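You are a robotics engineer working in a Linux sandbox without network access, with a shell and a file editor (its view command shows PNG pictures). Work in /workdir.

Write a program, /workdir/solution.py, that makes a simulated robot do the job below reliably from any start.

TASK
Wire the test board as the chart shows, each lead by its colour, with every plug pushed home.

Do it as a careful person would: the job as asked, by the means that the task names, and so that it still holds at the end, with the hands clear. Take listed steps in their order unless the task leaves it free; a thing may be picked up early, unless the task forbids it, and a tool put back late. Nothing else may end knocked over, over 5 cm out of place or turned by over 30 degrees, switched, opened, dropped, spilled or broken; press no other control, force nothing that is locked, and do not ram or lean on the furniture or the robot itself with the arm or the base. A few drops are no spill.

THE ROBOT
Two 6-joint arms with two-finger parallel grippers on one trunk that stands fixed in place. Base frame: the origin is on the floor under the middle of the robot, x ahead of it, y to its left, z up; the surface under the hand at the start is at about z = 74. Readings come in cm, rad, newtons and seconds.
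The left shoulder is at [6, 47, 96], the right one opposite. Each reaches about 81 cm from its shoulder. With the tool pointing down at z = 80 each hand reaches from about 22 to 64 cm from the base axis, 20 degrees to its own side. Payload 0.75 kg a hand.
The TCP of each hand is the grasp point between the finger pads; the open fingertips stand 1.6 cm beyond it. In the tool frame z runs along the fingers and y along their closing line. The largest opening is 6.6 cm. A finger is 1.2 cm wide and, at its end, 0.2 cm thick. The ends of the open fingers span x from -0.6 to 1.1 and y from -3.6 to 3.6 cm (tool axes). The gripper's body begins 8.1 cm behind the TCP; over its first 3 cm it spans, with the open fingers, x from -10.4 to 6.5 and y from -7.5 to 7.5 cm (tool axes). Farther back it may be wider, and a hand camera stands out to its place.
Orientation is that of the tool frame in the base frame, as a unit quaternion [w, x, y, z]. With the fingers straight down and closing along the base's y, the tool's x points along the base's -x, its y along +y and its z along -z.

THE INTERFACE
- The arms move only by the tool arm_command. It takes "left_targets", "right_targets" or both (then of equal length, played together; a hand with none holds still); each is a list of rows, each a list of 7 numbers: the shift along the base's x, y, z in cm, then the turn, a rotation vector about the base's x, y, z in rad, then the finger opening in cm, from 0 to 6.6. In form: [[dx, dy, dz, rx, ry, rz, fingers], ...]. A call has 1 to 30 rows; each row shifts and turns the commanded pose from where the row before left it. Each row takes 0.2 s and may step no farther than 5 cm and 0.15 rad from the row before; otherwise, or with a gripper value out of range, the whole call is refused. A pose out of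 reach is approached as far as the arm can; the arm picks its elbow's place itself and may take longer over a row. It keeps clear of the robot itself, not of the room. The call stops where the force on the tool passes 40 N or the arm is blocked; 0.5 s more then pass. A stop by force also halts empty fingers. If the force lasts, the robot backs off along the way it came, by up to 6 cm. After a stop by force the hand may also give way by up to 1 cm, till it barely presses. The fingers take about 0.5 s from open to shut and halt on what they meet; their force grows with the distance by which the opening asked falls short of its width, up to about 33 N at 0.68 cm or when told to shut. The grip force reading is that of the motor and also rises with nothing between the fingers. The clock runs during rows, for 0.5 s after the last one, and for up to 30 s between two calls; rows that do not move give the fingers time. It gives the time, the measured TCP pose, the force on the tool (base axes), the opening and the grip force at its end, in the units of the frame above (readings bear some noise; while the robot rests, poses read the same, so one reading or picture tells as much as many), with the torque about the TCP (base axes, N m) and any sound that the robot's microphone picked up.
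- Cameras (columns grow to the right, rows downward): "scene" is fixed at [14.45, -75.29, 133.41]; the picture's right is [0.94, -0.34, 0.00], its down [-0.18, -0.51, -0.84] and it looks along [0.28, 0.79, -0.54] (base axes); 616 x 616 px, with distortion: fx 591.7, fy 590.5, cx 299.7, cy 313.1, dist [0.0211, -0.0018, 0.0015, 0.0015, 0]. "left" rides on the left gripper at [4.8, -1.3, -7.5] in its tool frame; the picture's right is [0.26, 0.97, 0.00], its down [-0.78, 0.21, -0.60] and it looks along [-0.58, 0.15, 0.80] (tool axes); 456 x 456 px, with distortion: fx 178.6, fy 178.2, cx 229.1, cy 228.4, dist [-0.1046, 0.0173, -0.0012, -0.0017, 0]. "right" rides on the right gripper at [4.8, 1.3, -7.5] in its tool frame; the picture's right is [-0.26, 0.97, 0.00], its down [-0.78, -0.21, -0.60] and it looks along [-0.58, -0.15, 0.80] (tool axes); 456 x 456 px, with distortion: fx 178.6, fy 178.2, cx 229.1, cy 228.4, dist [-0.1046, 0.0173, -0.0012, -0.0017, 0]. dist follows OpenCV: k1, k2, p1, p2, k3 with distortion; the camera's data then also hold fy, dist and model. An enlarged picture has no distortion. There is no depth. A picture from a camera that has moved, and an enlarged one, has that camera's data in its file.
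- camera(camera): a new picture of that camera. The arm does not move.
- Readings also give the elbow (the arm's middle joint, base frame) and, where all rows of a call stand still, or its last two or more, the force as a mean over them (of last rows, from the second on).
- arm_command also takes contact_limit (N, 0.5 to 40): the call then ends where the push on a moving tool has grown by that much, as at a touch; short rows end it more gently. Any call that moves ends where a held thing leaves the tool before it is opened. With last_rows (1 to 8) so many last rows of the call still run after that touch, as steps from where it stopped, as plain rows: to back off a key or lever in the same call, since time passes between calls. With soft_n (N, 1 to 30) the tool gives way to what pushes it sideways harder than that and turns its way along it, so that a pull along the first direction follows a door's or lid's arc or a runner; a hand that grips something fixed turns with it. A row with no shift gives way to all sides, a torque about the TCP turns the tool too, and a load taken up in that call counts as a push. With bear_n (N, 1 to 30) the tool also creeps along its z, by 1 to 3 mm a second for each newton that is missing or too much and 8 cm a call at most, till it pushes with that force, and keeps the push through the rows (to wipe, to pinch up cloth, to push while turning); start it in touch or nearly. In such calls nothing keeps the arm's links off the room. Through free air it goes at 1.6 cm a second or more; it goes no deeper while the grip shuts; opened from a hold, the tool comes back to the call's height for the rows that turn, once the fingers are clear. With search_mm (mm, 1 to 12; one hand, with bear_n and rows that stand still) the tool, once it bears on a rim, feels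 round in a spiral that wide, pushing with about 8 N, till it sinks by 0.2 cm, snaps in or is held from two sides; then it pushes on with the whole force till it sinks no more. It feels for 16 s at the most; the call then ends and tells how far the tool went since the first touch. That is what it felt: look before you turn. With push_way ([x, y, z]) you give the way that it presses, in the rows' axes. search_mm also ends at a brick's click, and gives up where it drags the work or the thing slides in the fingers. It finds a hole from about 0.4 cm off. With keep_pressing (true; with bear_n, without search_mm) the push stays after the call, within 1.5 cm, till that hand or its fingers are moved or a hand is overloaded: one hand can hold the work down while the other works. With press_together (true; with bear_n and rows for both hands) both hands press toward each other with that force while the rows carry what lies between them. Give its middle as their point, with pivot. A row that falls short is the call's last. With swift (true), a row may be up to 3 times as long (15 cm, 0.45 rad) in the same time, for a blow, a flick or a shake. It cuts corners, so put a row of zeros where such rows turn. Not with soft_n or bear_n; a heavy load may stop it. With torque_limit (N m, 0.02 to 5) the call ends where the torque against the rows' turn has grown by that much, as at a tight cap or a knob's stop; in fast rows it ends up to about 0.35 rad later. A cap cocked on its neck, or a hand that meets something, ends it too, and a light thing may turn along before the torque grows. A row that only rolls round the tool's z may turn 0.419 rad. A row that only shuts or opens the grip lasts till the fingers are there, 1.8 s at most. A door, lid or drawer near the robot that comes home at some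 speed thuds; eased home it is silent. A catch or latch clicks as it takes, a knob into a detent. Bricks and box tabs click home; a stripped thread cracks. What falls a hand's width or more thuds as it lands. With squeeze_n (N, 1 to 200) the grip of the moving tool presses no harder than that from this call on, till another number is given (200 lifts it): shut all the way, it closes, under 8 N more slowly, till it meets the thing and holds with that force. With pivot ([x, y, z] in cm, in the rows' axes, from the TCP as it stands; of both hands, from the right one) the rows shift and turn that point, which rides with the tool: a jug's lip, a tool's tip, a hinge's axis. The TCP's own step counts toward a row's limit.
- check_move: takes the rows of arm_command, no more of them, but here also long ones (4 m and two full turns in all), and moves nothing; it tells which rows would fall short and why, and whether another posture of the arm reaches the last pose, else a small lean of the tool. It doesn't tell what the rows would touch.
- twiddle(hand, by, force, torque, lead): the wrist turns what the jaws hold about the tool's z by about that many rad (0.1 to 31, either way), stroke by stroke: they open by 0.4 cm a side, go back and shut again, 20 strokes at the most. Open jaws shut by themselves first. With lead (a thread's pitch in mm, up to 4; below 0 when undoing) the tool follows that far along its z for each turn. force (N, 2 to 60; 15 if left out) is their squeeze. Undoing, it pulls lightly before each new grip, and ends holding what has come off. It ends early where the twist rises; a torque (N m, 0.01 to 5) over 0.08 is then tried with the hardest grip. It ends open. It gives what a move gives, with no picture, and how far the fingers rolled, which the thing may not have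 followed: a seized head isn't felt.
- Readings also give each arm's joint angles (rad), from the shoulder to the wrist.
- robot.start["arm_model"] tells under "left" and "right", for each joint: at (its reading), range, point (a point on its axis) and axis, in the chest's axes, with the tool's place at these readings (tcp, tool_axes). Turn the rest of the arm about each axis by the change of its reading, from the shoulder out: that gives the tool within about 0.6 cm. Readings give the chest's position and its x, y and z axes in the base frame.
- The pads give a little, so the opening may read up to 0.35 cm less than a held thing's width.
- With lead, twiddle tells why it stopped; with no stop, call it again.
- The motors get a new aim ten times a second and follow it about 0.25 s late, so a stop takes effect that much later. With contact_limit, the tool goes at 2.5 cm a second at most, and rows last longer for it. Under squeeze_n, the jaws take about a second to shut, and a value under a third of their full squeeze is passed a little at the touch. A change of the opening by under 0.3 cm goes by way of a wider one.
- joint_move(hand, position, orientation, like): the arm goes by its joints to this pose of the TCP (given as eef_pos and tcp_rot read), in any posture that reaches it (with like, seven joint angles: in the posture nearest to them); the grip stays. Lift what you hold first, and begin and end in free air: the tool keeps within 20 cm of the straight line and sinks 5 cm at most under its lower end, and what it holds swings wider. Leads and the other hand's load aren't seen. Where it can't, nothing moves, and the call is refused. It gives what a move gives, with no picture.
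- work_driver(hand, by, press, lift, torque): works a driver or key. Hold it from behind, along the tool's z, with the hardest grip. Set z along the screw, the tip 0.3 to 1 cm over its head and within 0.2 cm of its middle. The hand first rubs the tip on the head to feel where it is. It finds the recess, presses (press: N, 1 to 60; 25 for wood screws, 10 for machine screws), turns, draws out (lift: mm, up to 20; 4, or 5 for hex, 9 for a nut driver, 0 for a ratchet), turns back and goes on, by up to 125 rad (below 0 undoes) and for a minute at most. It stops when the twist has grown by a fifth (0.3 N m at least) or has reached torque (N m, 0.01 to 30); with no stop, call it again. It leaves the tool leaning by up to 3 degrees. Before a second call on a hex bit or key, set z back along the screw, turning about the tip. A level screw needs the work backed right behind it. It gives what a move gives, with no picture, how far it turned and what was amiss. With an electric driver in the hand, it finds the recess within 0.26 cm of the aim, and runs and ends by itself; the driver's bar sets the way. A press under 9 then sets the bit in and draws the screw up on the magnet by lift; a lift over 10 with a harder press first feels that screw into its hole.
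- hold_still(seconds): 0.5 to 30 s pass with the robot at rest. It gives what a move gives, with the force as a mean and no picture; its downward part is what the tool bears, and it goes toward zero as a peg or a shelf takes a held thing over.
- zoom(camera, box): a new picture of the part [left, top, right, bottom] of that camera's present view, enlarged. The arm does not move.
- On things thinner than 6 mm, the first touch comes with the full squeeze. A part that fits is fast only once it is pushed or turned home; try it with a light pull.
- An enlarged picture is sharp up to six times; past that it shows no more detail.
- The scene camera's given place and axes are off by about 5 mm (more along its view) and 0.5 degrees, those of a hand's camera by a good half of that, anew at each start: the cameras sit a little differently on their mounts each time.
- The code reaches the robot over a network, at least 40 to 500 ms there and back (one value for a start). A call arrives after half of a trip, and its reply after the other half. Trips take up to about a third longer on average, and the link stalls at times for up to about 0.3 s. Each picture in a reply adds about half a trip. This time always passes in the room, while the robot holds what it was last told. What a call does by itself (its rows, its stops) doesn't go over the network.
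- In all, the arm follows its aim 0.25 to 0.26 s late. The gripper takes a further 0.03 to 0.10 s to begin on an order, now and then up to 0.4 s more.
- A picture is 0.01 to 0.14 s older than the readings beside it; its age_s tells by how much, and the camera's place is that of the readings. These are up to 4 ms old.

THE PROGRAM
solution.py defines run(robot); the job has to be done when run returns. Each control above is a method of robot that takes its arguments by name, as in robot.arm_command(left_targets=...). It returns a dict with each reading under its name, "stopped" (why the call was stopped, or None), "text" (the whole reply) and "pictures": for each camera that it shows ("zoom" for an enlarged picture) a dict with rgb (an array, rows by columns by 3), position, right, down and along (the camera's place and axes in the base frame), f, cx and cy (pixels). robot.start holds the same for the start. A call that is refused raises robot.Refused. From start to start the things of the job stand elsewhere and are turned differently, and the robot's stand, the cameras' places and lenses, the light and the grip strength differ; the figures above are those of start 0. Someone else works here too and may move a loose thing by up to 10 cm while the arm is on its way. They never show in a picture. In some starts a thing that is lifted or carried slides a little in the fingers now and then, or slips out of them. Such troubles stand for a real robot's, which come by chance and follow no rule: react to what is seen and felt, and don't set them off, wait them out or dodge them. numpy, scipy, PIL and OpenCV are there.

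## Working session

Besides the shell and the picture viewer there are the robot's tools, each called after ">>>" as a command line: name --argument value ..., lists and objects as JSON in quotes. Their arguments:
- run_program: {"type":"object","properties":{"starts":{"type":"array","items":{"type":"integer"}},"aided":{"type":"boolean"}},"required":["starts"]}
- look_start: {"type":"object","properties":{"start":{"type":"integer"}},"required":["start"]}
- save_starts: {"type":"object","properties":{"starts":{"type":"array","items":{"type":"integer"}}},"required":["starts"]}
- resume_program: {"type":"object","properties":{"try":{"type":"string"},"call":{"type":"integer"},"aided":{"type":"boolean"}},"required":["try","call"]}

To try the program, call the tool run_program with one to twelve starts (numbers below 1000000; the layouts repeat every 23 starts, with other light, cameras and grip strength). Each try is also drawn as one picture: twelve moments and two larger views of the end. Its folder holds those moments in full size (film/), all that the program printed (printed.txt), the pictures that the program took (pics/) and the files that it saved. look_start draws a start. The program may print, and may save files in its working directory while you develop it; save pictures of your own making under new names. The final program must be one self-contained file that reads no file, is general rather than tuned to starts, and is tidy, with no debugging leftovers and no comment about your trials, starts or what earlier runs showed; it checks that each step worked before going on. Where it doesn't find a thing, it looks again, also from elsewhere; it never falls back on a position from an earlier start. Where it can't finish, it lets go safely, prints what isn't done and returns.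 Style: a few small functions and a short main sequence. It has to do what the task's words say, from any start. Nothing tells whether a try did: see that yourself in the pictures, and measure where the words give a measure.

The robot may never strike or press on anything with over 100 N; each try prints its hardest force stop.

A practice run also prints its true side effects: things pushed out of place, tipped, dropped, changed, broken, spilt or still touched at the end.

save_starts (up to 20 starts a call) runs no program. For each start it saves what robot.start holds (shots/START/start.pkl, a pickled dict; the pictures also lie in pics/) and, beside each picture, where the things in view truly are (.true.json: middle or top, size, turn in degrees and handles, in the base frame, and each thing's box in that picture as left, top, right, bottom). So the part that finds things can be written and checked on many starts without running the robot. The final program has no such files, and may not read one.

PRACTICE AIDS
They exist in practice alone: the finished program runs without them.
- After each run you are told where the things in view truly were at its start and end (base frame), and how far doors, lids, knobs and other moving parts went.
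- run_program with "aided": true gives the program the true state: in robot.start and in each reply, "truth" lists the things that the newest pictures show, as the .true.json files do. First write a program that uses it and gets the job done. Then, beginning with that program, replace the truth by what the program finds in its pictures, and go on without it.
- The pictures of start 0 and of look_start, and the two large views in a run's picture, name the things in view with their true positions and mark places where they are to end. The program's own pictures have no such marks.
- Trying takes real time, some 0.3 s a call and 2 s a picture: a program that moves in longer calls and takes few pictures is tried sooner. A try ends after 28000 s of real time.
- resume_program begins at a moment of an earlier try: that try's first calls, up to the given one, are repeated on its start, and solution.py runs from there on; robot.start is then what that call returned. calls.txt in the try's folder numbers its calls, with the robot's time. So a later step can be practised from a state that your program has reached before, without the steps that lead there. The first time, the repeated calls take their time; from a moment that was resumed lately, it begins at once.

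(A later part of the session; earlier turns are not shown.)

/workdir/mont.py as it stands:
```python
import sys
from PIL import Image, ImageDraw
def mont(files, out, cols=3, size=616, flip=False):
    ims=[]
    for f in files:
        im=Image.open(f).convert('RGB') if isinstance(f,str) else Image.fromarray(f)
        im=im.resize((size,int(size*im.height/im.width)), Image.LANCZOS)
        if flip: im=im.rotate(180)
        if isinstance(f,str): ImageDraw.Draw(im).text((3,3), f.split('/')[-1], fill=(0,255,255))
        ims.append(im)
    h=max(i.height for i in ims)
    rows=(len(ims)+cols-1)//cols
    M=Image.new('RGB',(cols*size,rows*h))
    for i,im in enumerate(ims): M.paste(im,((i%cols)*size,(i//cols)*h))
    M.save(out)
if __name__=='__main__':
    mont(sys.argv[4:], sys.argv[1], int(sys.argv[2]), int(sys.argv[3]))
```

View /workdir/pics/m.png

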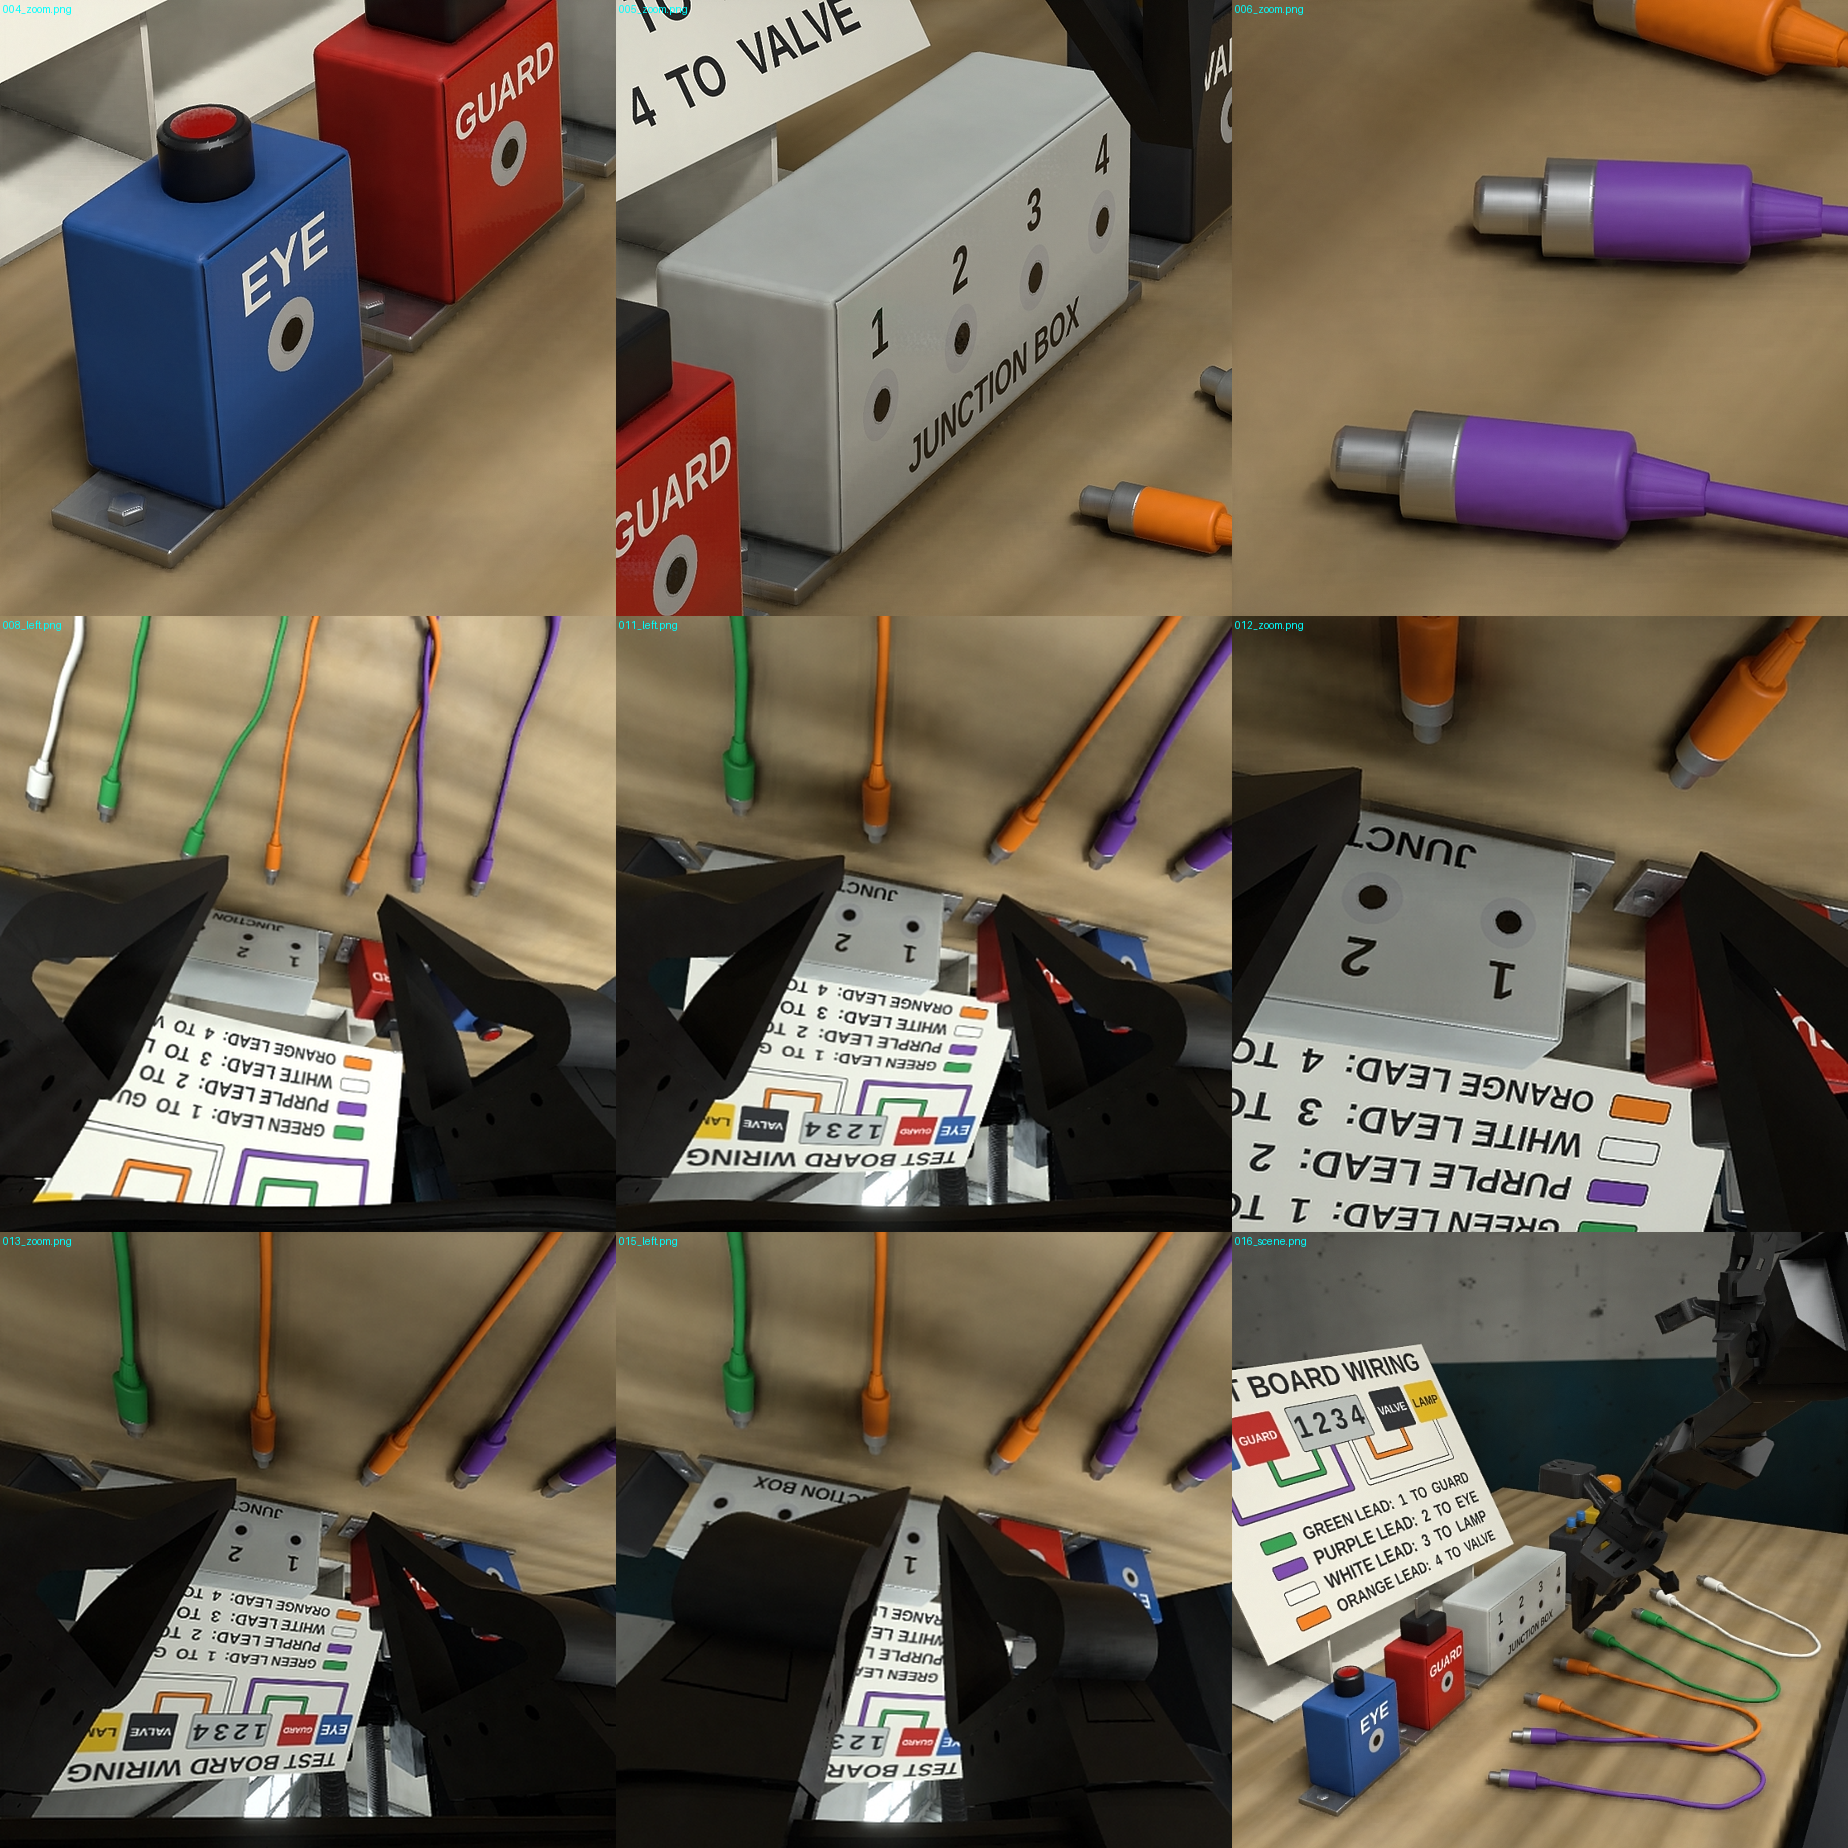

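```bash
cd /workdir && cat > geo.py <<'EOF'
import numpy as np, json, cv2, pickle
from PIL import Image
def load(path):
    c=json.load(open(path+'.json')); c['rgb']=np.array(Image.open(path+'.png').convert('RGB'))
    return c
def K(c): return np.array([[c['f'],0,c['cx']],[0,c.get('fy',c['f']),c['cy']],[0,0,1.]])
def Rc(c): return np.array([c['right'],c['down'],c['along']],float)
def rays(c,px):
    px=np.asarray(px,float).reshape(-1,1,2)
    n=cv2.undistortPointsIter(px,K(c),np.array(c.get('dist',np.zeros(5)),float),None,None,(cv2.TERM_CRITERIA_COUNT,50,0)).reshape(-1,2)
    d=np.c_[n,np.ones(len(n))]@Rc(c)
    return d/np.linalg.norm(d,axis=1,keepdims=True)
def proj(c,P):
    P=(np.asarray(P,float).reshape(-1,3)-c['position'])@Rc(c).T
    return cv2.projectPoints(P,np.zeros(3),np.zeros(3),K(c),np.array(c.get('dist',np.zeros(5)),float))[0].reshape(-1,2)
def onplane(c,px,axis,val):
    d=rays(c,px); p=np.array(c['position'])
    return p+d*((val-p[axis])/d[:,axis])[:,None]
EOF
python3 -c "
from geo import *
np.set_printoptions(precision=2,suppress=True)
c=load('runs/004_start20/pics/004_zoom'); print(c['rgb'].shape,c['f'])
print(onplane(c,[[172,566],[52,523],[392,368],[412,351],[583,198]],2,74))
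for x in [56.5,57,57.5]: print(onplane(c,[[291,334],[509,154],[212,258],[226,505],[350,158],[363,382]],0,x))
c=load('runs/004_start20/pics/005_zoom')
print(onplane(c,[[797-616,603],[1141-616,292]],2,74))
for x in [56.5,57,57.5]: print(onplane(c,[[882-616,404],[962-616,338],[1035-616,277],[1102-616,221],[836-616,303],[840-616,550],[1129-616,305]],0,x))
c=load('runs/004_start20/pics/006_zoom')
print(onplane(c,[[1476-1232,205],[1545-1232,206],[1595-1232,208],[1750-1232,214],[1820-1232,218],[1670-1232,160],[1670-1232,263],[1510-1232,176],[1510-1232,235]],2,74.7))
"
```

```text
(616, 616, 3) 2537.5
[[53.92 32.27 74.  ]
 [58.08 32.29 74.  ]
 [53.93 21.87 74.  ]
 [53.91 20.83 74.  ]
 [53.88 10.52 74.  ]]
[[56.5  23.35 75.32]
 [56.5  11.   75.29]
 [56.5  26.61 79.75]
 [56.5  26.92 71.54]
 [56.5  19.9  79.61]
 [56.5  19.96 71.57]]
[[57.   22.73 74.82]
 [57.   10.24 74.78]
 [57.   26.03 79.29]
 [57.   26.34 70.99]
 [57.   19.24 79.15]
 [57.   19.3  71.02]]
[[57.5  22.11 74.31]
 [57.5   9.47 74.27]
 [57.5  25.45 78.83]
 [57.5  25.77 70.43]
 [57.5  18.58 78.69]
 [57.5  18.64 70.46]]
[[ 53.93   8.83  74.  ]
 [ 54.   -14.75  74.  ]]
[[ 56.5   -0.87  75.31]
 [ 56.5   -6.24  75.3 ]
 [ 56.5  -11.59  75.32]
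 [ 56.5  -16.94  75.33]
 [ 56.5    1.84  79.8 ]
 [ 56.5    1.89  71.62]
 [ 56.5  -19.37  71.13]]
[[ 57.    -1.78  74.81]
 [ 57.    -7.21  74.79]
 [ 57.   -12.62  74.81]
 [ 57.   -18.03  74.82]
 [ 57.     0.97  79.35]
 [ 57.     1.01  71.07]
 [ 57.   -20.49  70.58]]
[[ 57.5   -2.68  74.3 ]
 [ 57.5   -8.18  74.28]
 [ 57.5  -13.65  74.3 ]
 [ 57.5  -19.13  74.32]
 [ 57.5    0.1   78.89]
 [ 57.5    0.14  70.52]
 [ 57.5  -21.61  70.02]]
[[46.1  16.14 74.7 ]
 [45.13 15.69 74.7 ]
 [44.42 15.39 74.7 ]
 [42.2  14.47 74.7 ]
 [41.19 14.09 74.7 ]
 [43.97 13.65 74.7 ]
 [42.72 16.23 74.7 ]
 [46.01 15.18 74.7 ]
 [45.25 16.64 74.7 ]]
```

```bash
cd /workdir && python3 -c "
from geo import *
np.set_printoptions(precision=2,suppress=True)
c=load('runs/004_start20/pics/004_zoom')
print(onplane(c,[[291,334],[509,154],[212,258],[226,505],[350,158],[363,382],[291,316],[291,352],[291,297],[291,371]],0,53.95))
c=load('runs/004_start20/pics/005_zoom')
print(onplane(c,[[882-616,404],[962-616,338],[1035-616,277],[1102-616,221],[836-616,303],[840-616,550],[1129-616,305]],0,53.95))
import pickle
from mont import mont
ims=[]
for s in range(12):
    c=pickle.load(open(f'shots/{s}/start.pkl','rb'))['pictures']['scene']
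    P=[[54,y,77.8] for y in [26.5,15,3.8,-1.3,-6.3,-11.3,-20,-30]]
    u=proj(c,P); im=cv2.resize(c['rgb'],None,fx=2,fy=2,interpolation=cv2.INTER_CUBIC)
    for p in u: cv2.circle(im,tuple(int(v) for v in p*2+0.5),3,(0,255,0),-1)
    m=(u.mean(0)*2).astype(int); im=np.pad(im,((400,400),(400,400),(0,0)))
    ims.append(np.ascontiguousarray(im[m[1]+400-350:m[1]+400+350,m[0]+400-350:m[0]+400+350]))
mont(ims,'pics/m.png',4,480)
"
```

```text
[[53.95 26.51 77.91]
 [53.95 14.9  77.88]
 [53.95 29.58 82.07]
 [53.95 29.87 74.35]
 [53.95 23.27 81.94]
 [53.95 23.33 74.38]
 [53.95 26.45 78.47]
 [53.95 26.57 77.35]
 [53.95 26.39 79.06]
 [53.95 26.63 76.76]]
[[ 53.95   3.74  77.9 ]
 [ 53.95  -1.3   77.89]
 [ 53.95  -6.33  77.9 ]
 [ 53.95 -11.36  77.92]
 [ 53.95   6.3   82.12]
 [ 53.95   6.34  74.44]
 [ 53.95 -13.64  73.98]]
```

View /workdir/pics/m.png

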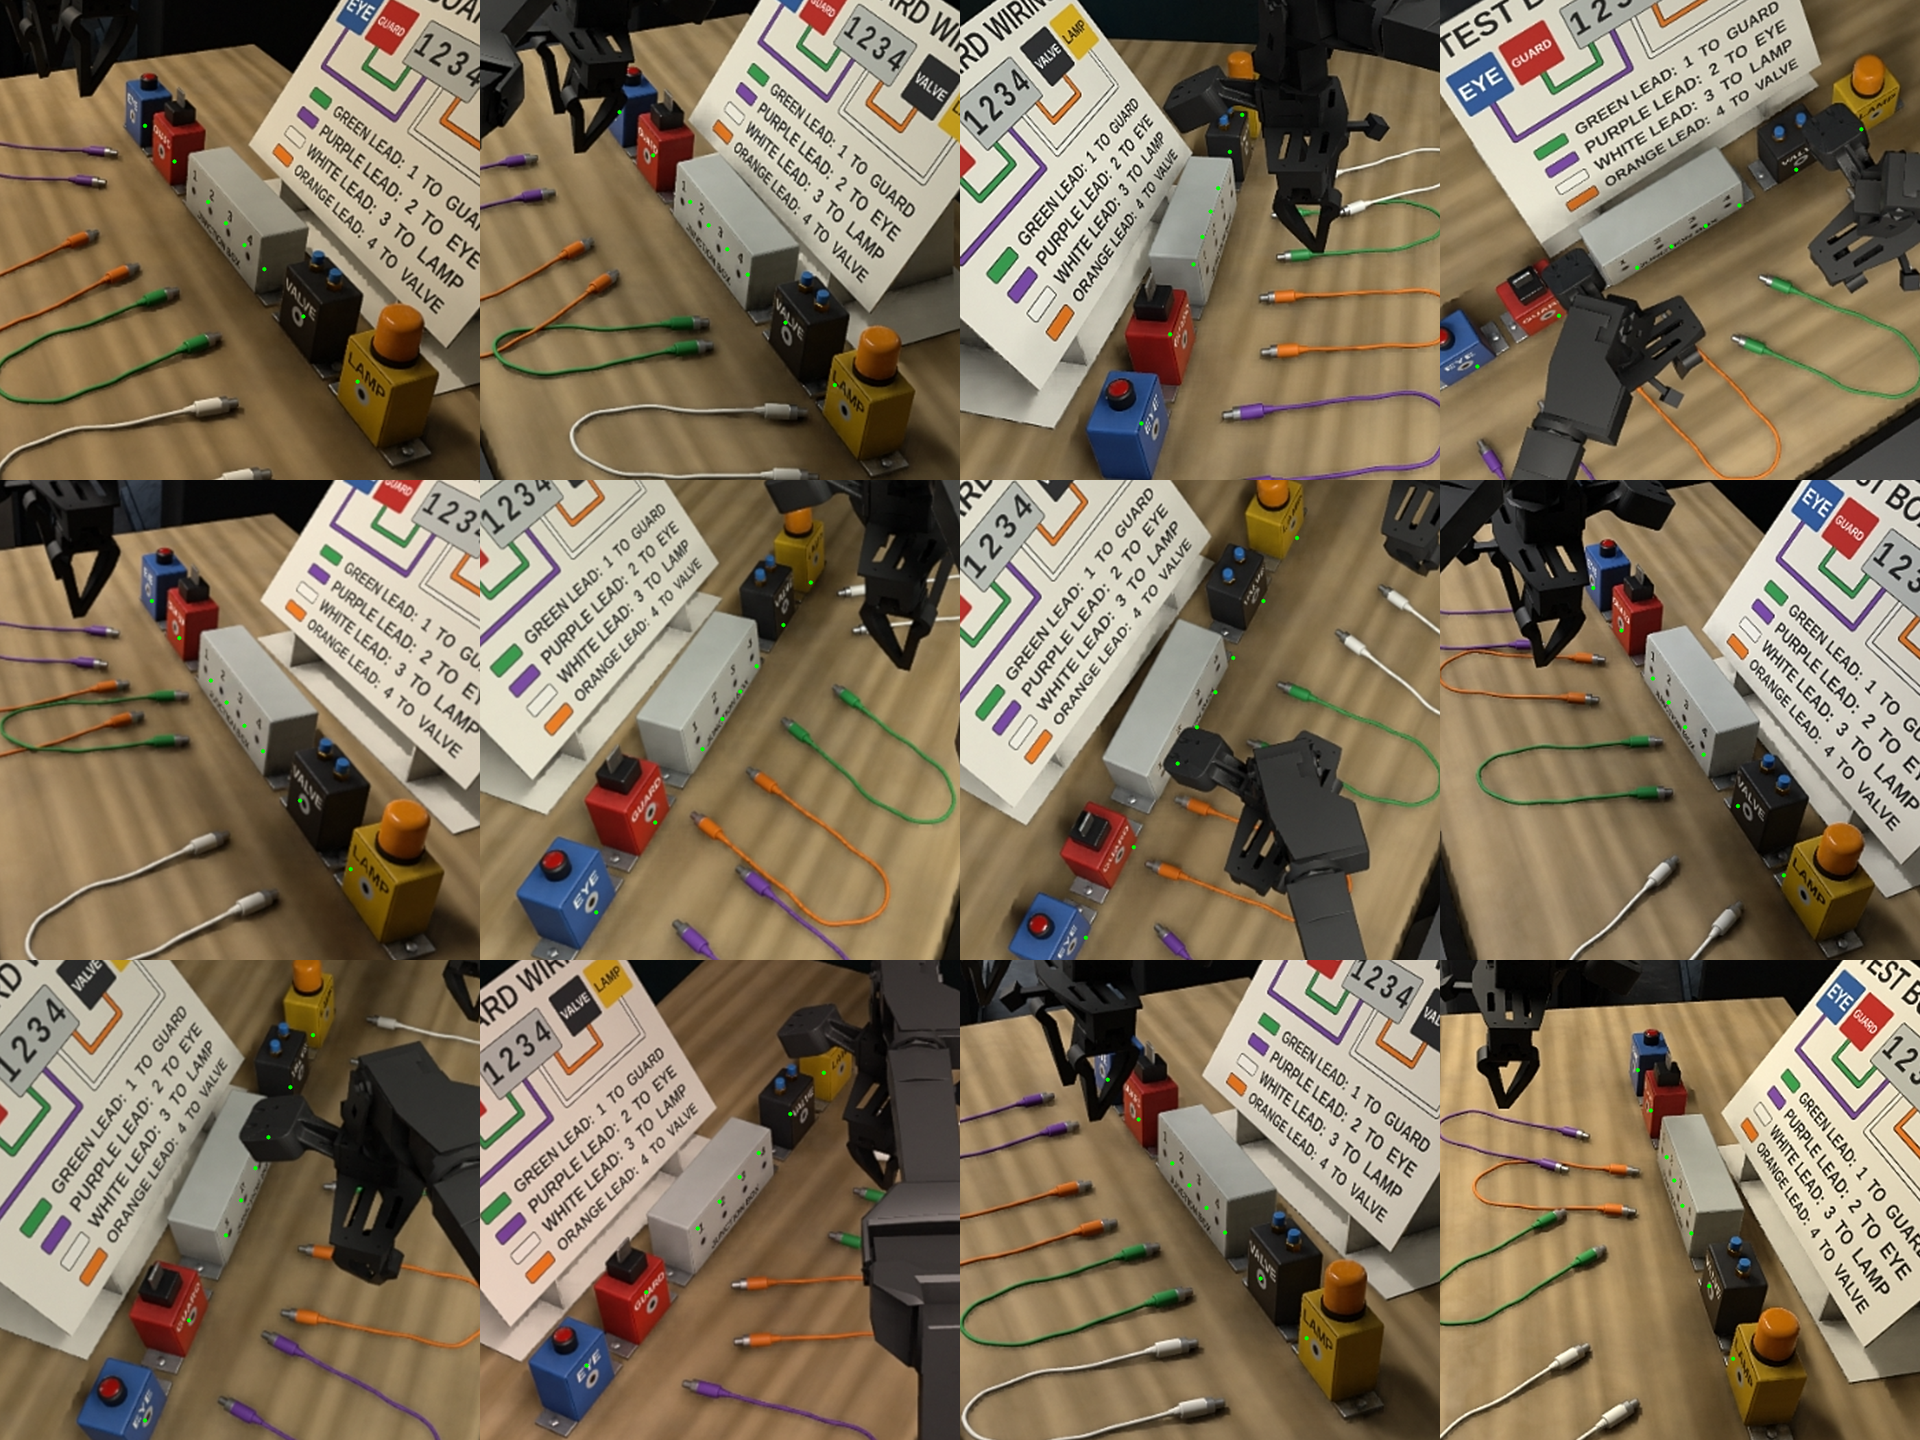

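```bash
cd /workdir && cat > lib0.py <<'EOF'
import numpy as np, os, pickle, sys
from scipy.spatial.transform import Rotation as Rot
np.set_printoptions(precision=2, suppress=True, linewidth=160)
def rot(r, h):
    w,x,y,z = r[h+'_tcp_rot']
    return Rot.from_quat([x,y,z,w])
DOWN = Rot.from_matrix(np.diag([-1.,1,-1]))
def ori(tilt, yaw=0, roll=0):
    return Rot.from_euler('z',yaw,degrees=True)*Rot.from_euler('x',roll,degrees=True)*Rot.from_euler('y',-tilt,degrees=True)*DOWN
class Rig:
    def __init__(s, robot):
        s.robot=robot; s.r=robot.start; s.log=[]
        s.cmd={h:(np.array(s.r[h+'_eef_pos'],float),rot(s.r,h)) for h in ('left','right')}
    def move(s, h, p, R, g, step=2.5, **kw):
        p0,R0=s.cmd[h]
        d = np.array(p)-p0
        w = (R*R0.inv()).as_rotvec()
        n = int(max(2, np.ceil(np.linalg.norm(d)/step), np.ceil(np.linalg.norm(w)/0.1)))
        rows = [list(d/n)+list(w/n)+[g]]*n
        s.r = r = s.robot.arm_command(**{h+'_targets': [[float(v) for v in x] for x in rows]}, **kw)
        s.cmd[h]=(np.array(p,float),R)
        print(h, np.array(p), 'err', np.array(r[h+'_eef_pos'])-p, np.degrees((rot(r,h)*R.inv()).as_rotvec()), 'F', r[h+'_wrist_force'], r[h+'_finger_gap'], r['stopped'])
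        return r
    def pic(s, cam, box=None, tag=''):
        z = s.robot.zoom(camera=cam, box=[float(v) for v in box]) if box is not None else s.robot.camera(camera=cam)
        p = z['pictures']['zoom' if box is not None else cam]
        s.log.append(dict(tag=tag, cam=cam, pic=p, r={k:v for k,v in s.r.items() if k!='pictures'}, z={k:v for k,v in z.items() if k!='pictures'}, cmd=dict(s.cmd)))
        return p
    def save(s):
        pickle.dump(s.log, open('log.pkl','wb'))
EOF
cat > solution.py <<'EOF'
import sys; sys.path.insert(0,'/workdir')
from lib0 import *
import geo
def run(robot):
    g=Rig(robot)
    g.move('right',[36,-22,100],ori(0),6.6)
    g.move('left',[36,22,100],ori(0),6.6)
    for h,sg in (('left',1),('right',-1)):
        g.move(h,[38,sg*14,90],ori(50),6.6); g.pic(h,tag='survey'); g.pic(h,[98,0,358,260],tag='survey')
        for y in (3,15,28):
            g.move(h,[47,sg*y,84],ori(50),6.6); g.pic(h,tag='near'); g.pic(h,[128,20,328,220],tag='near')
        g.move(h,[40,sg*25,95],ori(20),6.6)
        g.move(h,[25,sg*30,105],ori(0),6.6)
    sc=robot.start['pictures']['scene']
    for y,w in ((28,55),(16,55),(0,90),(-20,55),(-32,55)):
        u=geo.proj(sc,[55,y,79])[0]
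        w=w*1.2
        u=np.clip(u,w,616-w)
        g.pic('scene',[u[0]-w,u[1]-w,u[0]+w,u[1]+w],tag='scene')
    g.save()
EOF
```

```text
(no output)
```

>>> run_program --starts '[20,14,3,6]' --aided true

```text
start 20: the program ran to its end; ended at 40 s after 35 calls; force stops 0; side effects: none; picture: runs/005_start20/film.png
truly, at the start (base frame, cm): green lead middle [33.2, -6.9, 74.3]; green plug middle [46.4, -7.6, 74.7], turned -112.0 degrees; green plug middle [43.1, -15.5, 74.7], turned -112.0 degrees; purple lead middle [31.2, 14.2, 74.4]; purple plug middle [42.3, 21.8, 74.7], turned -73.0 degrees; purple plug middle [43.7, 14.9, 74.7], turned -67.0 degrees; white lead middle [30.5, -19.9, 74.3]; white plug middle [43.4, -22.6, 74.7], turned -121.0 degrees; white plug middle [39.0, -30.0, 74.7], turned -121.0 degrees; orange lead middle [33.4, 4.9, 74.5]; orange plug middle [45.6, 9.0, 74.7], turned -93.0 degrees; orange plug middle [46.2, 0.5, 74.7], turned -88.0 degrees
truly, at the end (base frame, cm): green lead middle [33.2, -6.9, 74.3]; green plug middle [46.4, -7.6, 74.7], turned -112.0 degrees; green plug middle [43.1, -15.5, 74.7], turned -112.0 degrees; purple lead middle [31.2, 14.2, 74.4]; purple plug middle [42.3, 21.8, 74.7], turned -73.0 degrees; purple plug middle [43.7, 14.9, 74.7], turned -67.0 degrees; white lead middle [30.5, -19.9, 74.3]; white plug middle [43.4, -22.6, 74.7], turned -121.0 degrees; white plug middle [39.0, -30.0, 74.7], turned -121.0 degrees; orange lead middle [33.4, 4.9, 74.5]; orange plug middle [45.6, 9.0, 74.7], turned -93.0 degrees; orange plug middle [46.2, 0.5, 74.7], turned -88.0 degrees
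right [ 36 -22 100] err [ 0.13  0.13 -0.47] [-0.69  0.92 -0.11] F [8.3, 6.8, 2.6] 6.59 None
left [ 36  22 100] err [-0.01 -0.17 -0.43] [0.46 0.92 0.  ] F [6.8, -5.8, 2.4] 6.6 None
left [38 14 90] err [-0.15 -0.01  0.74] [-1.14  0.1  -0.53] F [1.3, -0.5, 3.1] 6.6 None
left [47  3 84] err [-0.35  0.17 -0.09] [-0.23 -0.05 -0.87] F [-5.4, 8.3, 2.4] 6.6 None
left [47 15 84] err [-0.19  0.24 -1.16] [ 1.01  0.71 -0.54] F [5.0, -6.6, -3.9] 6.6 None
left [47 28 84] err [-0.33  0.13 -0.47] [ 0.29  0.71 -0.62] F [4.4, -4.2, -5.1] 6.6 None
left [40 25 95] err [-0.16  0.45 -0.69] [ 0.36  0.66 -0.05] F [1.5, -0.2, -5.2] 6.6 None
left [ 25  30 105] err [ 0.29  0.13 -0.08] [0.   0.23 0.23] F [1.8, -1.1, -3.4] 6.6 None
right [ 38 -14  90] err [0.03 0.   0.83] [ 0.83 -0.05  0.39] F [2.4, 2.3, 3.3] 6.59 None
right [47 -3 84] err [-0.48 -0.22 -0.09] [-0.23  0.05  1.03] F [-4.9, -9.8, 2.1] 6.59 None
right [ 47 -15  84] err [-0.44 -0.15 -1.16] [-1.11  0.71  0.49] F [5.8, 7.6, -4.0] 6.59 None
right [ 47 -28  84] err [-0.26 -0.04 -0.76] [-0.5   0.71  0.53] F [5.2, 5.0, -5.4] 6.59 None
right [ 40 -25  95] err [-0.25 -0.45 -1.12] [-0.72  1.    0.11] F [-0.1, -1.0, -4.5] 6.59 None
right [ 25 -30 105] err [ 0.1  -0.02  0.01] [0.   0.23 0.  ] F [3.6, 2.7, -0.3] 6.59 None

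start 14: the program ran to its end; ended at 28 s after 35 calls; force stops 0; side effects: none; picture: runs/005_start14/film.png
truly, at the start (base frame, cm): green lead middle [29.0, -1.4, 74.4]; green plug middle [40.5, 5.1, 74.7], turned -80.0 degrees; green plug middle [42.0, -3.4, 74.7], turned -80.0 degrees; purple lead middle [33.7, 32.2, 74.3]; purple plug middle [46.8, 30.8, 74.7], turned -115.0 degrees; purple plug middle [43.2, 23.0, 74.7], turned -115.0 degrees; white lead middle [35.8, -16.5, 74.3]; white plug middle [49.0, -16.9, 74.7], turned -111.0 degrees; white plug middle [46.0, -24.9, 74.7], turned -111.0 degrees; orange lead middle [36.0, 4.8, 74.3]; orange plug middle [47.1, 12.0, 74.7], turned -76.0 degrees; orange plug middle [49.2, 3.6, 74.7], turned -76.0 degrees; wiring chart middle [72.4, -13.2, 90.3], turned -95.0 degrees
truly, at the end (base frame, cm): green lead middle [29.0, -1.4, 74.4]; green plug middle [40.5, 5.1, 74.7], turned -80.0 degrees; green plug middle [42.0, -3.4, 74.7], turned -80.0 degrees; purple lead middle [33.7, 32.2, 74.3]; purple plug middle [46.8, 30.8, 74.7], turned -115.0 degrees; purple plug middle [43.2, 23.0, 74.7], turned -115.0 degrees; white lead middle [35.8, -16.5, 74.3]; white plug middle [49.0, -16.9, 74.7], turned -111.0 degrees; white plug middle [46.0, -24.9, 74.7], turned -111.0 degrees; orange lead middle [36.0, 4.8, 74.3]; orange plug middle [47.1, 12.0, 74.7], turned -76.0 degrees; orange plug middle [49.2, 3.6, 74.7], turned -76.0 degrees
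right [ 36 -22 100] err [ 0.01  0.17 -0.14] [-0.34  0.23  0.11] F [5.8, 5.0, 2.7] 6.6 None
left [ 36  22 100] err [ 0.15 -0.25 -0.58] [0.57 1.15 0.  ] F [7.6, -6.4, 2.8] 6.62 None
left [38 14 90] err [0.09 0.04 0.78] [-1.29 -0.05 -0.48] F [1.7, -1.5, 2.4] 6.62 None
left [47  3 84] err [-0.37  0.21 -0.09] [ 0.28 -0.05 -1.14] F [-6.0, 9.1, 1.8] 6.62 None
left [47 15 84] err [-0.31  0.16 -1.37] [ 1.27  0.82 -0.55] F [4.7, -7.3, -5.2] 6.62 None
left [47 28 84] err [-0.21  0.08 -0.68] [ 0.7   0.87 -0.69] F [4.8, -5.6, -6.2] 6.62 None
left [40 25 95] err [-0.18  0.37 -1.03] [ 0.85  1.24 -0.2 ] F [0.9, -0.9, -5.9] 6.62 None
left [ 25  30 105] err [ 0.31 -0.04 -0.12] [0.46 0.23 0.34] F [1.6, -0.8, -3.2] 6.62 None
right [ 38 -14  90] err [-0.02 -0.03  0.67] [ 0.78 -0.41  0.49] F [0.3, 0.9, 2.4] 6.6 None
right [47 -3 84] err [-0.51 -0.38 -0.18] [-0.18 -0.41  0.93] F [-6.2, -8.6, 2.3] 6.6 None
right [ 47 -15  84] err [-0.43 -0.17 -1.28] [-1.27  0.46  0.55] F [4.6, 6.3, -4.1] 6.6 None
right [ 47 -28  84] err [-0.23 -0.05 -0.76] [-0.55  0.46  0.63] F [5.3, 4.5, -5.5] 6.6 None
right [ 40 -25  95] err [-0.24 -0.38 -1.09] [-0.87  0.55  0.31] F [-0.6, -1.5, -4.8] 6.6 None
right [ 25 -30 105] err [ 0.04 -0.16 -0.27] [-0.46  0.11 -0.11] F [0.5, 0.2, -3.9] 6.6 None

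start 3: the program ran to its end; ended at 28 s after 35 calls; force stops 0; side effects: none; picture: runs/005_start3/film.png
truly, at the start (base frame, cm): green lead middle [29.5, -14.2, 74.3]; green plug middle [37.5, -3.6, 74.7], turned -56.0 degrees; green plug middle [42.3, -10.8, 74.7], turned -56.0 degrees; purple lead middle [30.6, 26.0, 74.3]; purple plug middle [43.0, 30.6, 74.7], turned -89.0 degrees; purple plug middle [43.2, 22.0, 74.7], turned -89.0 degrees; white lead middle [33.3, -30.6, 74.3]; white plug middle [45.5, -25.5, 74.7], turned -86.0 degrees; white plug middle [46.1, -34.1, 74.7], turned -86.0 degrees; orange lead middle [31.3, 4.9, 74.3]; orange plug middle [42.8, 11.5, 74.7], turned -79.0 degrees; orange plug middle [44.3, 3.0, 74.7], turned -79.0 degrees; wiring chart middle [71.3, -9.2, 90.3], turned -88.0 degrees
truly, at the end (base frame, cm): green lead middle [29.5, -14.2, 74.3]; green plug middle [37.5, -3.6, 74.7], turned -56.0 degrees; green plug middle [42.3, -10.8, 74.7], turned -56.0 degrees; purple lead middle [30.6, 26.0, 74.3]; purple plug middle [43.0, 30.6, 74.7], turned -89.0 degrees; purple plug middle [43.2, 22.0, 74.7], turned -89.0 degrees; white lead middle [33.3, -30.6, 74.3]; white plug middle [45.5, -25.5, 74.7], turned -86.0 degrees; white plug middle [46.1, -34.1, 74.7], turned -86.0 degrees; orange lead middle [31.3, 4.9, 74.3]; orange plug middle [42.8, 11.5, 74.7], turned -79.0 degrees; orange plug middle [44.3, 3.0, 74.7], turned -79.0 degrees
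right [ 36 -22 100] err [-0.12  0.14 -0.54] [-0.57  0.92  0.  ] F [7.3, 6.2, 1.8] 6.59 None
left [ 36  22 100] err [ 0.11 -0.33 -0.37] [ 0.34  1.03 -0.23] F [7.2, -6.5, 1.0] 6.57 None
left [38 14 90] err [ 0.08 -0.11  0.83] [-0.73 -0.05 -0.6 ] F [0.4, -1.0, 2.9] 6.57 None
left [47  3 84] err [-0.33  0.25  0.13] [ 0.08 -0.21 -0.98] F [-5.1, 8.2, 2.6] 6.57 None
left [47 15 84] err [-0.25  0.2  -1.11] [ 1.06  0.71 -0.64] F [5.6, -7.0, -3.9] 6.57 None
left [47 28 84] err [-0.25 -0.01 -0.6 ] [ 0.39  0.71 -0.57] F [4.5, -4.8, -5.8] 6.57 None
left [40 25 95] err [-0.13  0.28 -0.82] [0.7  0.77 0.01] F [0.3, 0.5, -5.2] 6.57 None
left [ 25  30 105] err [ 0.26 -0.12 -0.02] [0.23 0.23 0.  ] F [1.1, -0.3, -5.0] 6.57 None
right [ 38 -14  90] err [-0.09 -0.12  0.62] [ 0.67 -0.05  0.19] F [1.2, 0.0, 2.2] 6.59 None
right [47 -3 84] err [-0.41 -0.32 -0.02] [ 0.08 -0.16  0.92] F [-3.4, -8.9, 3.1] 6.59 None
right [ 47 -15  84] err [-0.51 -0.35 -1.54] [-1.01  0.82  0.54] F [4.1, 6.7, -5.4] 6.59 None
right [ 47 -28  84] err [-0.43 -0.13 -0.92] [-0.44  0.82  0.68] F [4.4, 5.1, -5.9] 6.59 None
right [ 40 -25  95] err [-0.23 -0.41 -1.1 ] [-0.7   0.77 -0.01] F [0.9, 0.1, -4.7] 6.59 None
right [ 25 -30 105] err [ 0.04 -0.09 -0.35] [-0.46  0.34 -0.34] F [2.0, 1.8, -3.4] 6.59 None

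start 6: the program ran to its end; ended at 37 s after 35 calls; force stops 0; side effects: none; picture: runs/005_start6/film.png
truly, at the start (base frame, cm): green lead middle [31.7, -8.4, 74.3]; green plug middle [44.3, -4.3, 74.7], turned -91.0 degrees; green plug middle [44.1, -12.9, 74.7], turned -91.0 degrees; purple lead middle [34.3, 30.1, 74.3]; purple plug middle [47.5, 29.6, 74.7], turned -111.0 degrees; purple plug middle [44.4, 21.6, 74.7], turned -111.0 degrees; white lead middle [27.2, -22.4, 74.3]; white plug middle [40.4, -22.0, 74.7], turned -107.0 degrees; white plug middle [37.9, -30.2, 74.7], turned -107.0 degrees; orange lead middle [36.4, 9.3, 74.3]; orange plug middle [48.7, 14.2, 74.7], turned -87.0 degrees; orange plug middle [49.1, 5.7, 74.7], turned -87.0 degrees
truly, at the end (base frame, cm): green lead middle [31.7, -8.4, 74.3]; green plug middle [44.3, -4.3, 74.7], turned -91.0 degrees; green plug middle [44.1, -12.9, 74.7], turned -91.0 degrees; purple lead middle [34.3, 30.1, 74.3]; purple plug middle [47.5, 29.6, 74.7], turned -111.0 degrees; purple plug middle [44.4, 21.6, 74.7], turned -111.0 degrees; white lead middle [27.2, -22.4, 74.3]; white plug middle [40.4, -22.0, 74.7], turned -107.0 degrees; white plug middle [37.9, -30.2, 74.7], turned -107.0 degrees; orange lead middle [36.4, 9.3, 74.3]; orange plug middle [48.7, 14.2, 74.7], turned -87.0 degrees; orange plug middle [49.1, 5.7, 74.7], turned -87.0 degrees
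right [ 36 -22 100] err [-0.09 -0.05  0.35] [ 0.23 -0.11  0.23] F [3.0, 1.6, 2.1] 6.61 None
left [ 36  22 100] err [ 0.24 -0.16 -0.55] [0.69 0.69 0.  ] F [7.6, -7.1, 1.8] 6.59 None
left [38 14 90] err [-0.11 -0.08  0.8 ] [-1.09 -0.21 -0.64] F [1.7, -1.2, 2.9] 6.59 None
left [47  3 84] err [-0.32  0.36 -0.01] [ 0.02 -0.05 -1.13] F [-5.8, 11.0, 2.6] 6.59 None
left [47 15 84] err [-0.31  0.18 -1.47] [ 1.16  0.71 -0.6 ] F [5.3, -7.7, -4.6] 6.59 None
left [47 28 84] err [-0.18  0.09 -0.8 ] [ 0.5   0.56 -0.53] F [5.5, -5.9, -6.9] 6.59 None
left [40 25 95] err [-0.17  0.38 -1.14] [ 0.72  1.11 -0.11] F [-0.4, 0.1, -6.2] 6.59 None
left [ 25  30 105] err [ 0.2  -0.06 -0.32] [0.34 0.46 0.  ] F [0.8, -0.3, -5.7] 6.59 None
right [ 38 -14  90] err [-0.21 -0.09  0.47] [ 0.93 -0.05  0.44] F [1.3, -0.1, 2.9] 6.61 None
right [47 -3 84] err [-0.54 -0.46 -0.2 ] [-0.08 -0.31  0.98] F [-4.1, -9.3, 0.9] 6.61 None
right [ 47 -15  84] err [-0.56 -0.34 -1.47] [-1.37  0.71  0.5 ] F [4.7, 6.6, -4.6] 6.61 None
right [ 47 -28  84] err [-0.44 -0.21 -0.76] [-0.55  0.71  0.63] F [4.7, 5.5, -5.4] 6.61 None
right [ 40 -25  95] err [-0.47 -0.47 -1.14] [-1.    0.89  0.41] F [1.5, 1.3, -5.5] 6.61 None
right [ 25 -30 105] err [ 0.14 -0.24 -0.51] [-0.8   0.46 -0.11] F [1.2, -1.4, -4.3] 6.61 None
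```

```bash
cd /workdir && python3 -c "
import pickle
from mont import mont
L=pickle.load(open('runs/005_start14/log.pkl','rb'))
ims=[l['pic']['rgb'][::-1,::-1].copy() if l['cam']!='scene' else l['pic']['rgb'] for l in L]
mont(ims[:8]+ims[8:12]+ims[14:16]+ims[-3:-1],'pics/m.png',4,456)
print(L[0]['z'].keys())
"
```

```text
dict_keys(['stopped', 'text', 'taken', 'truth'])
```

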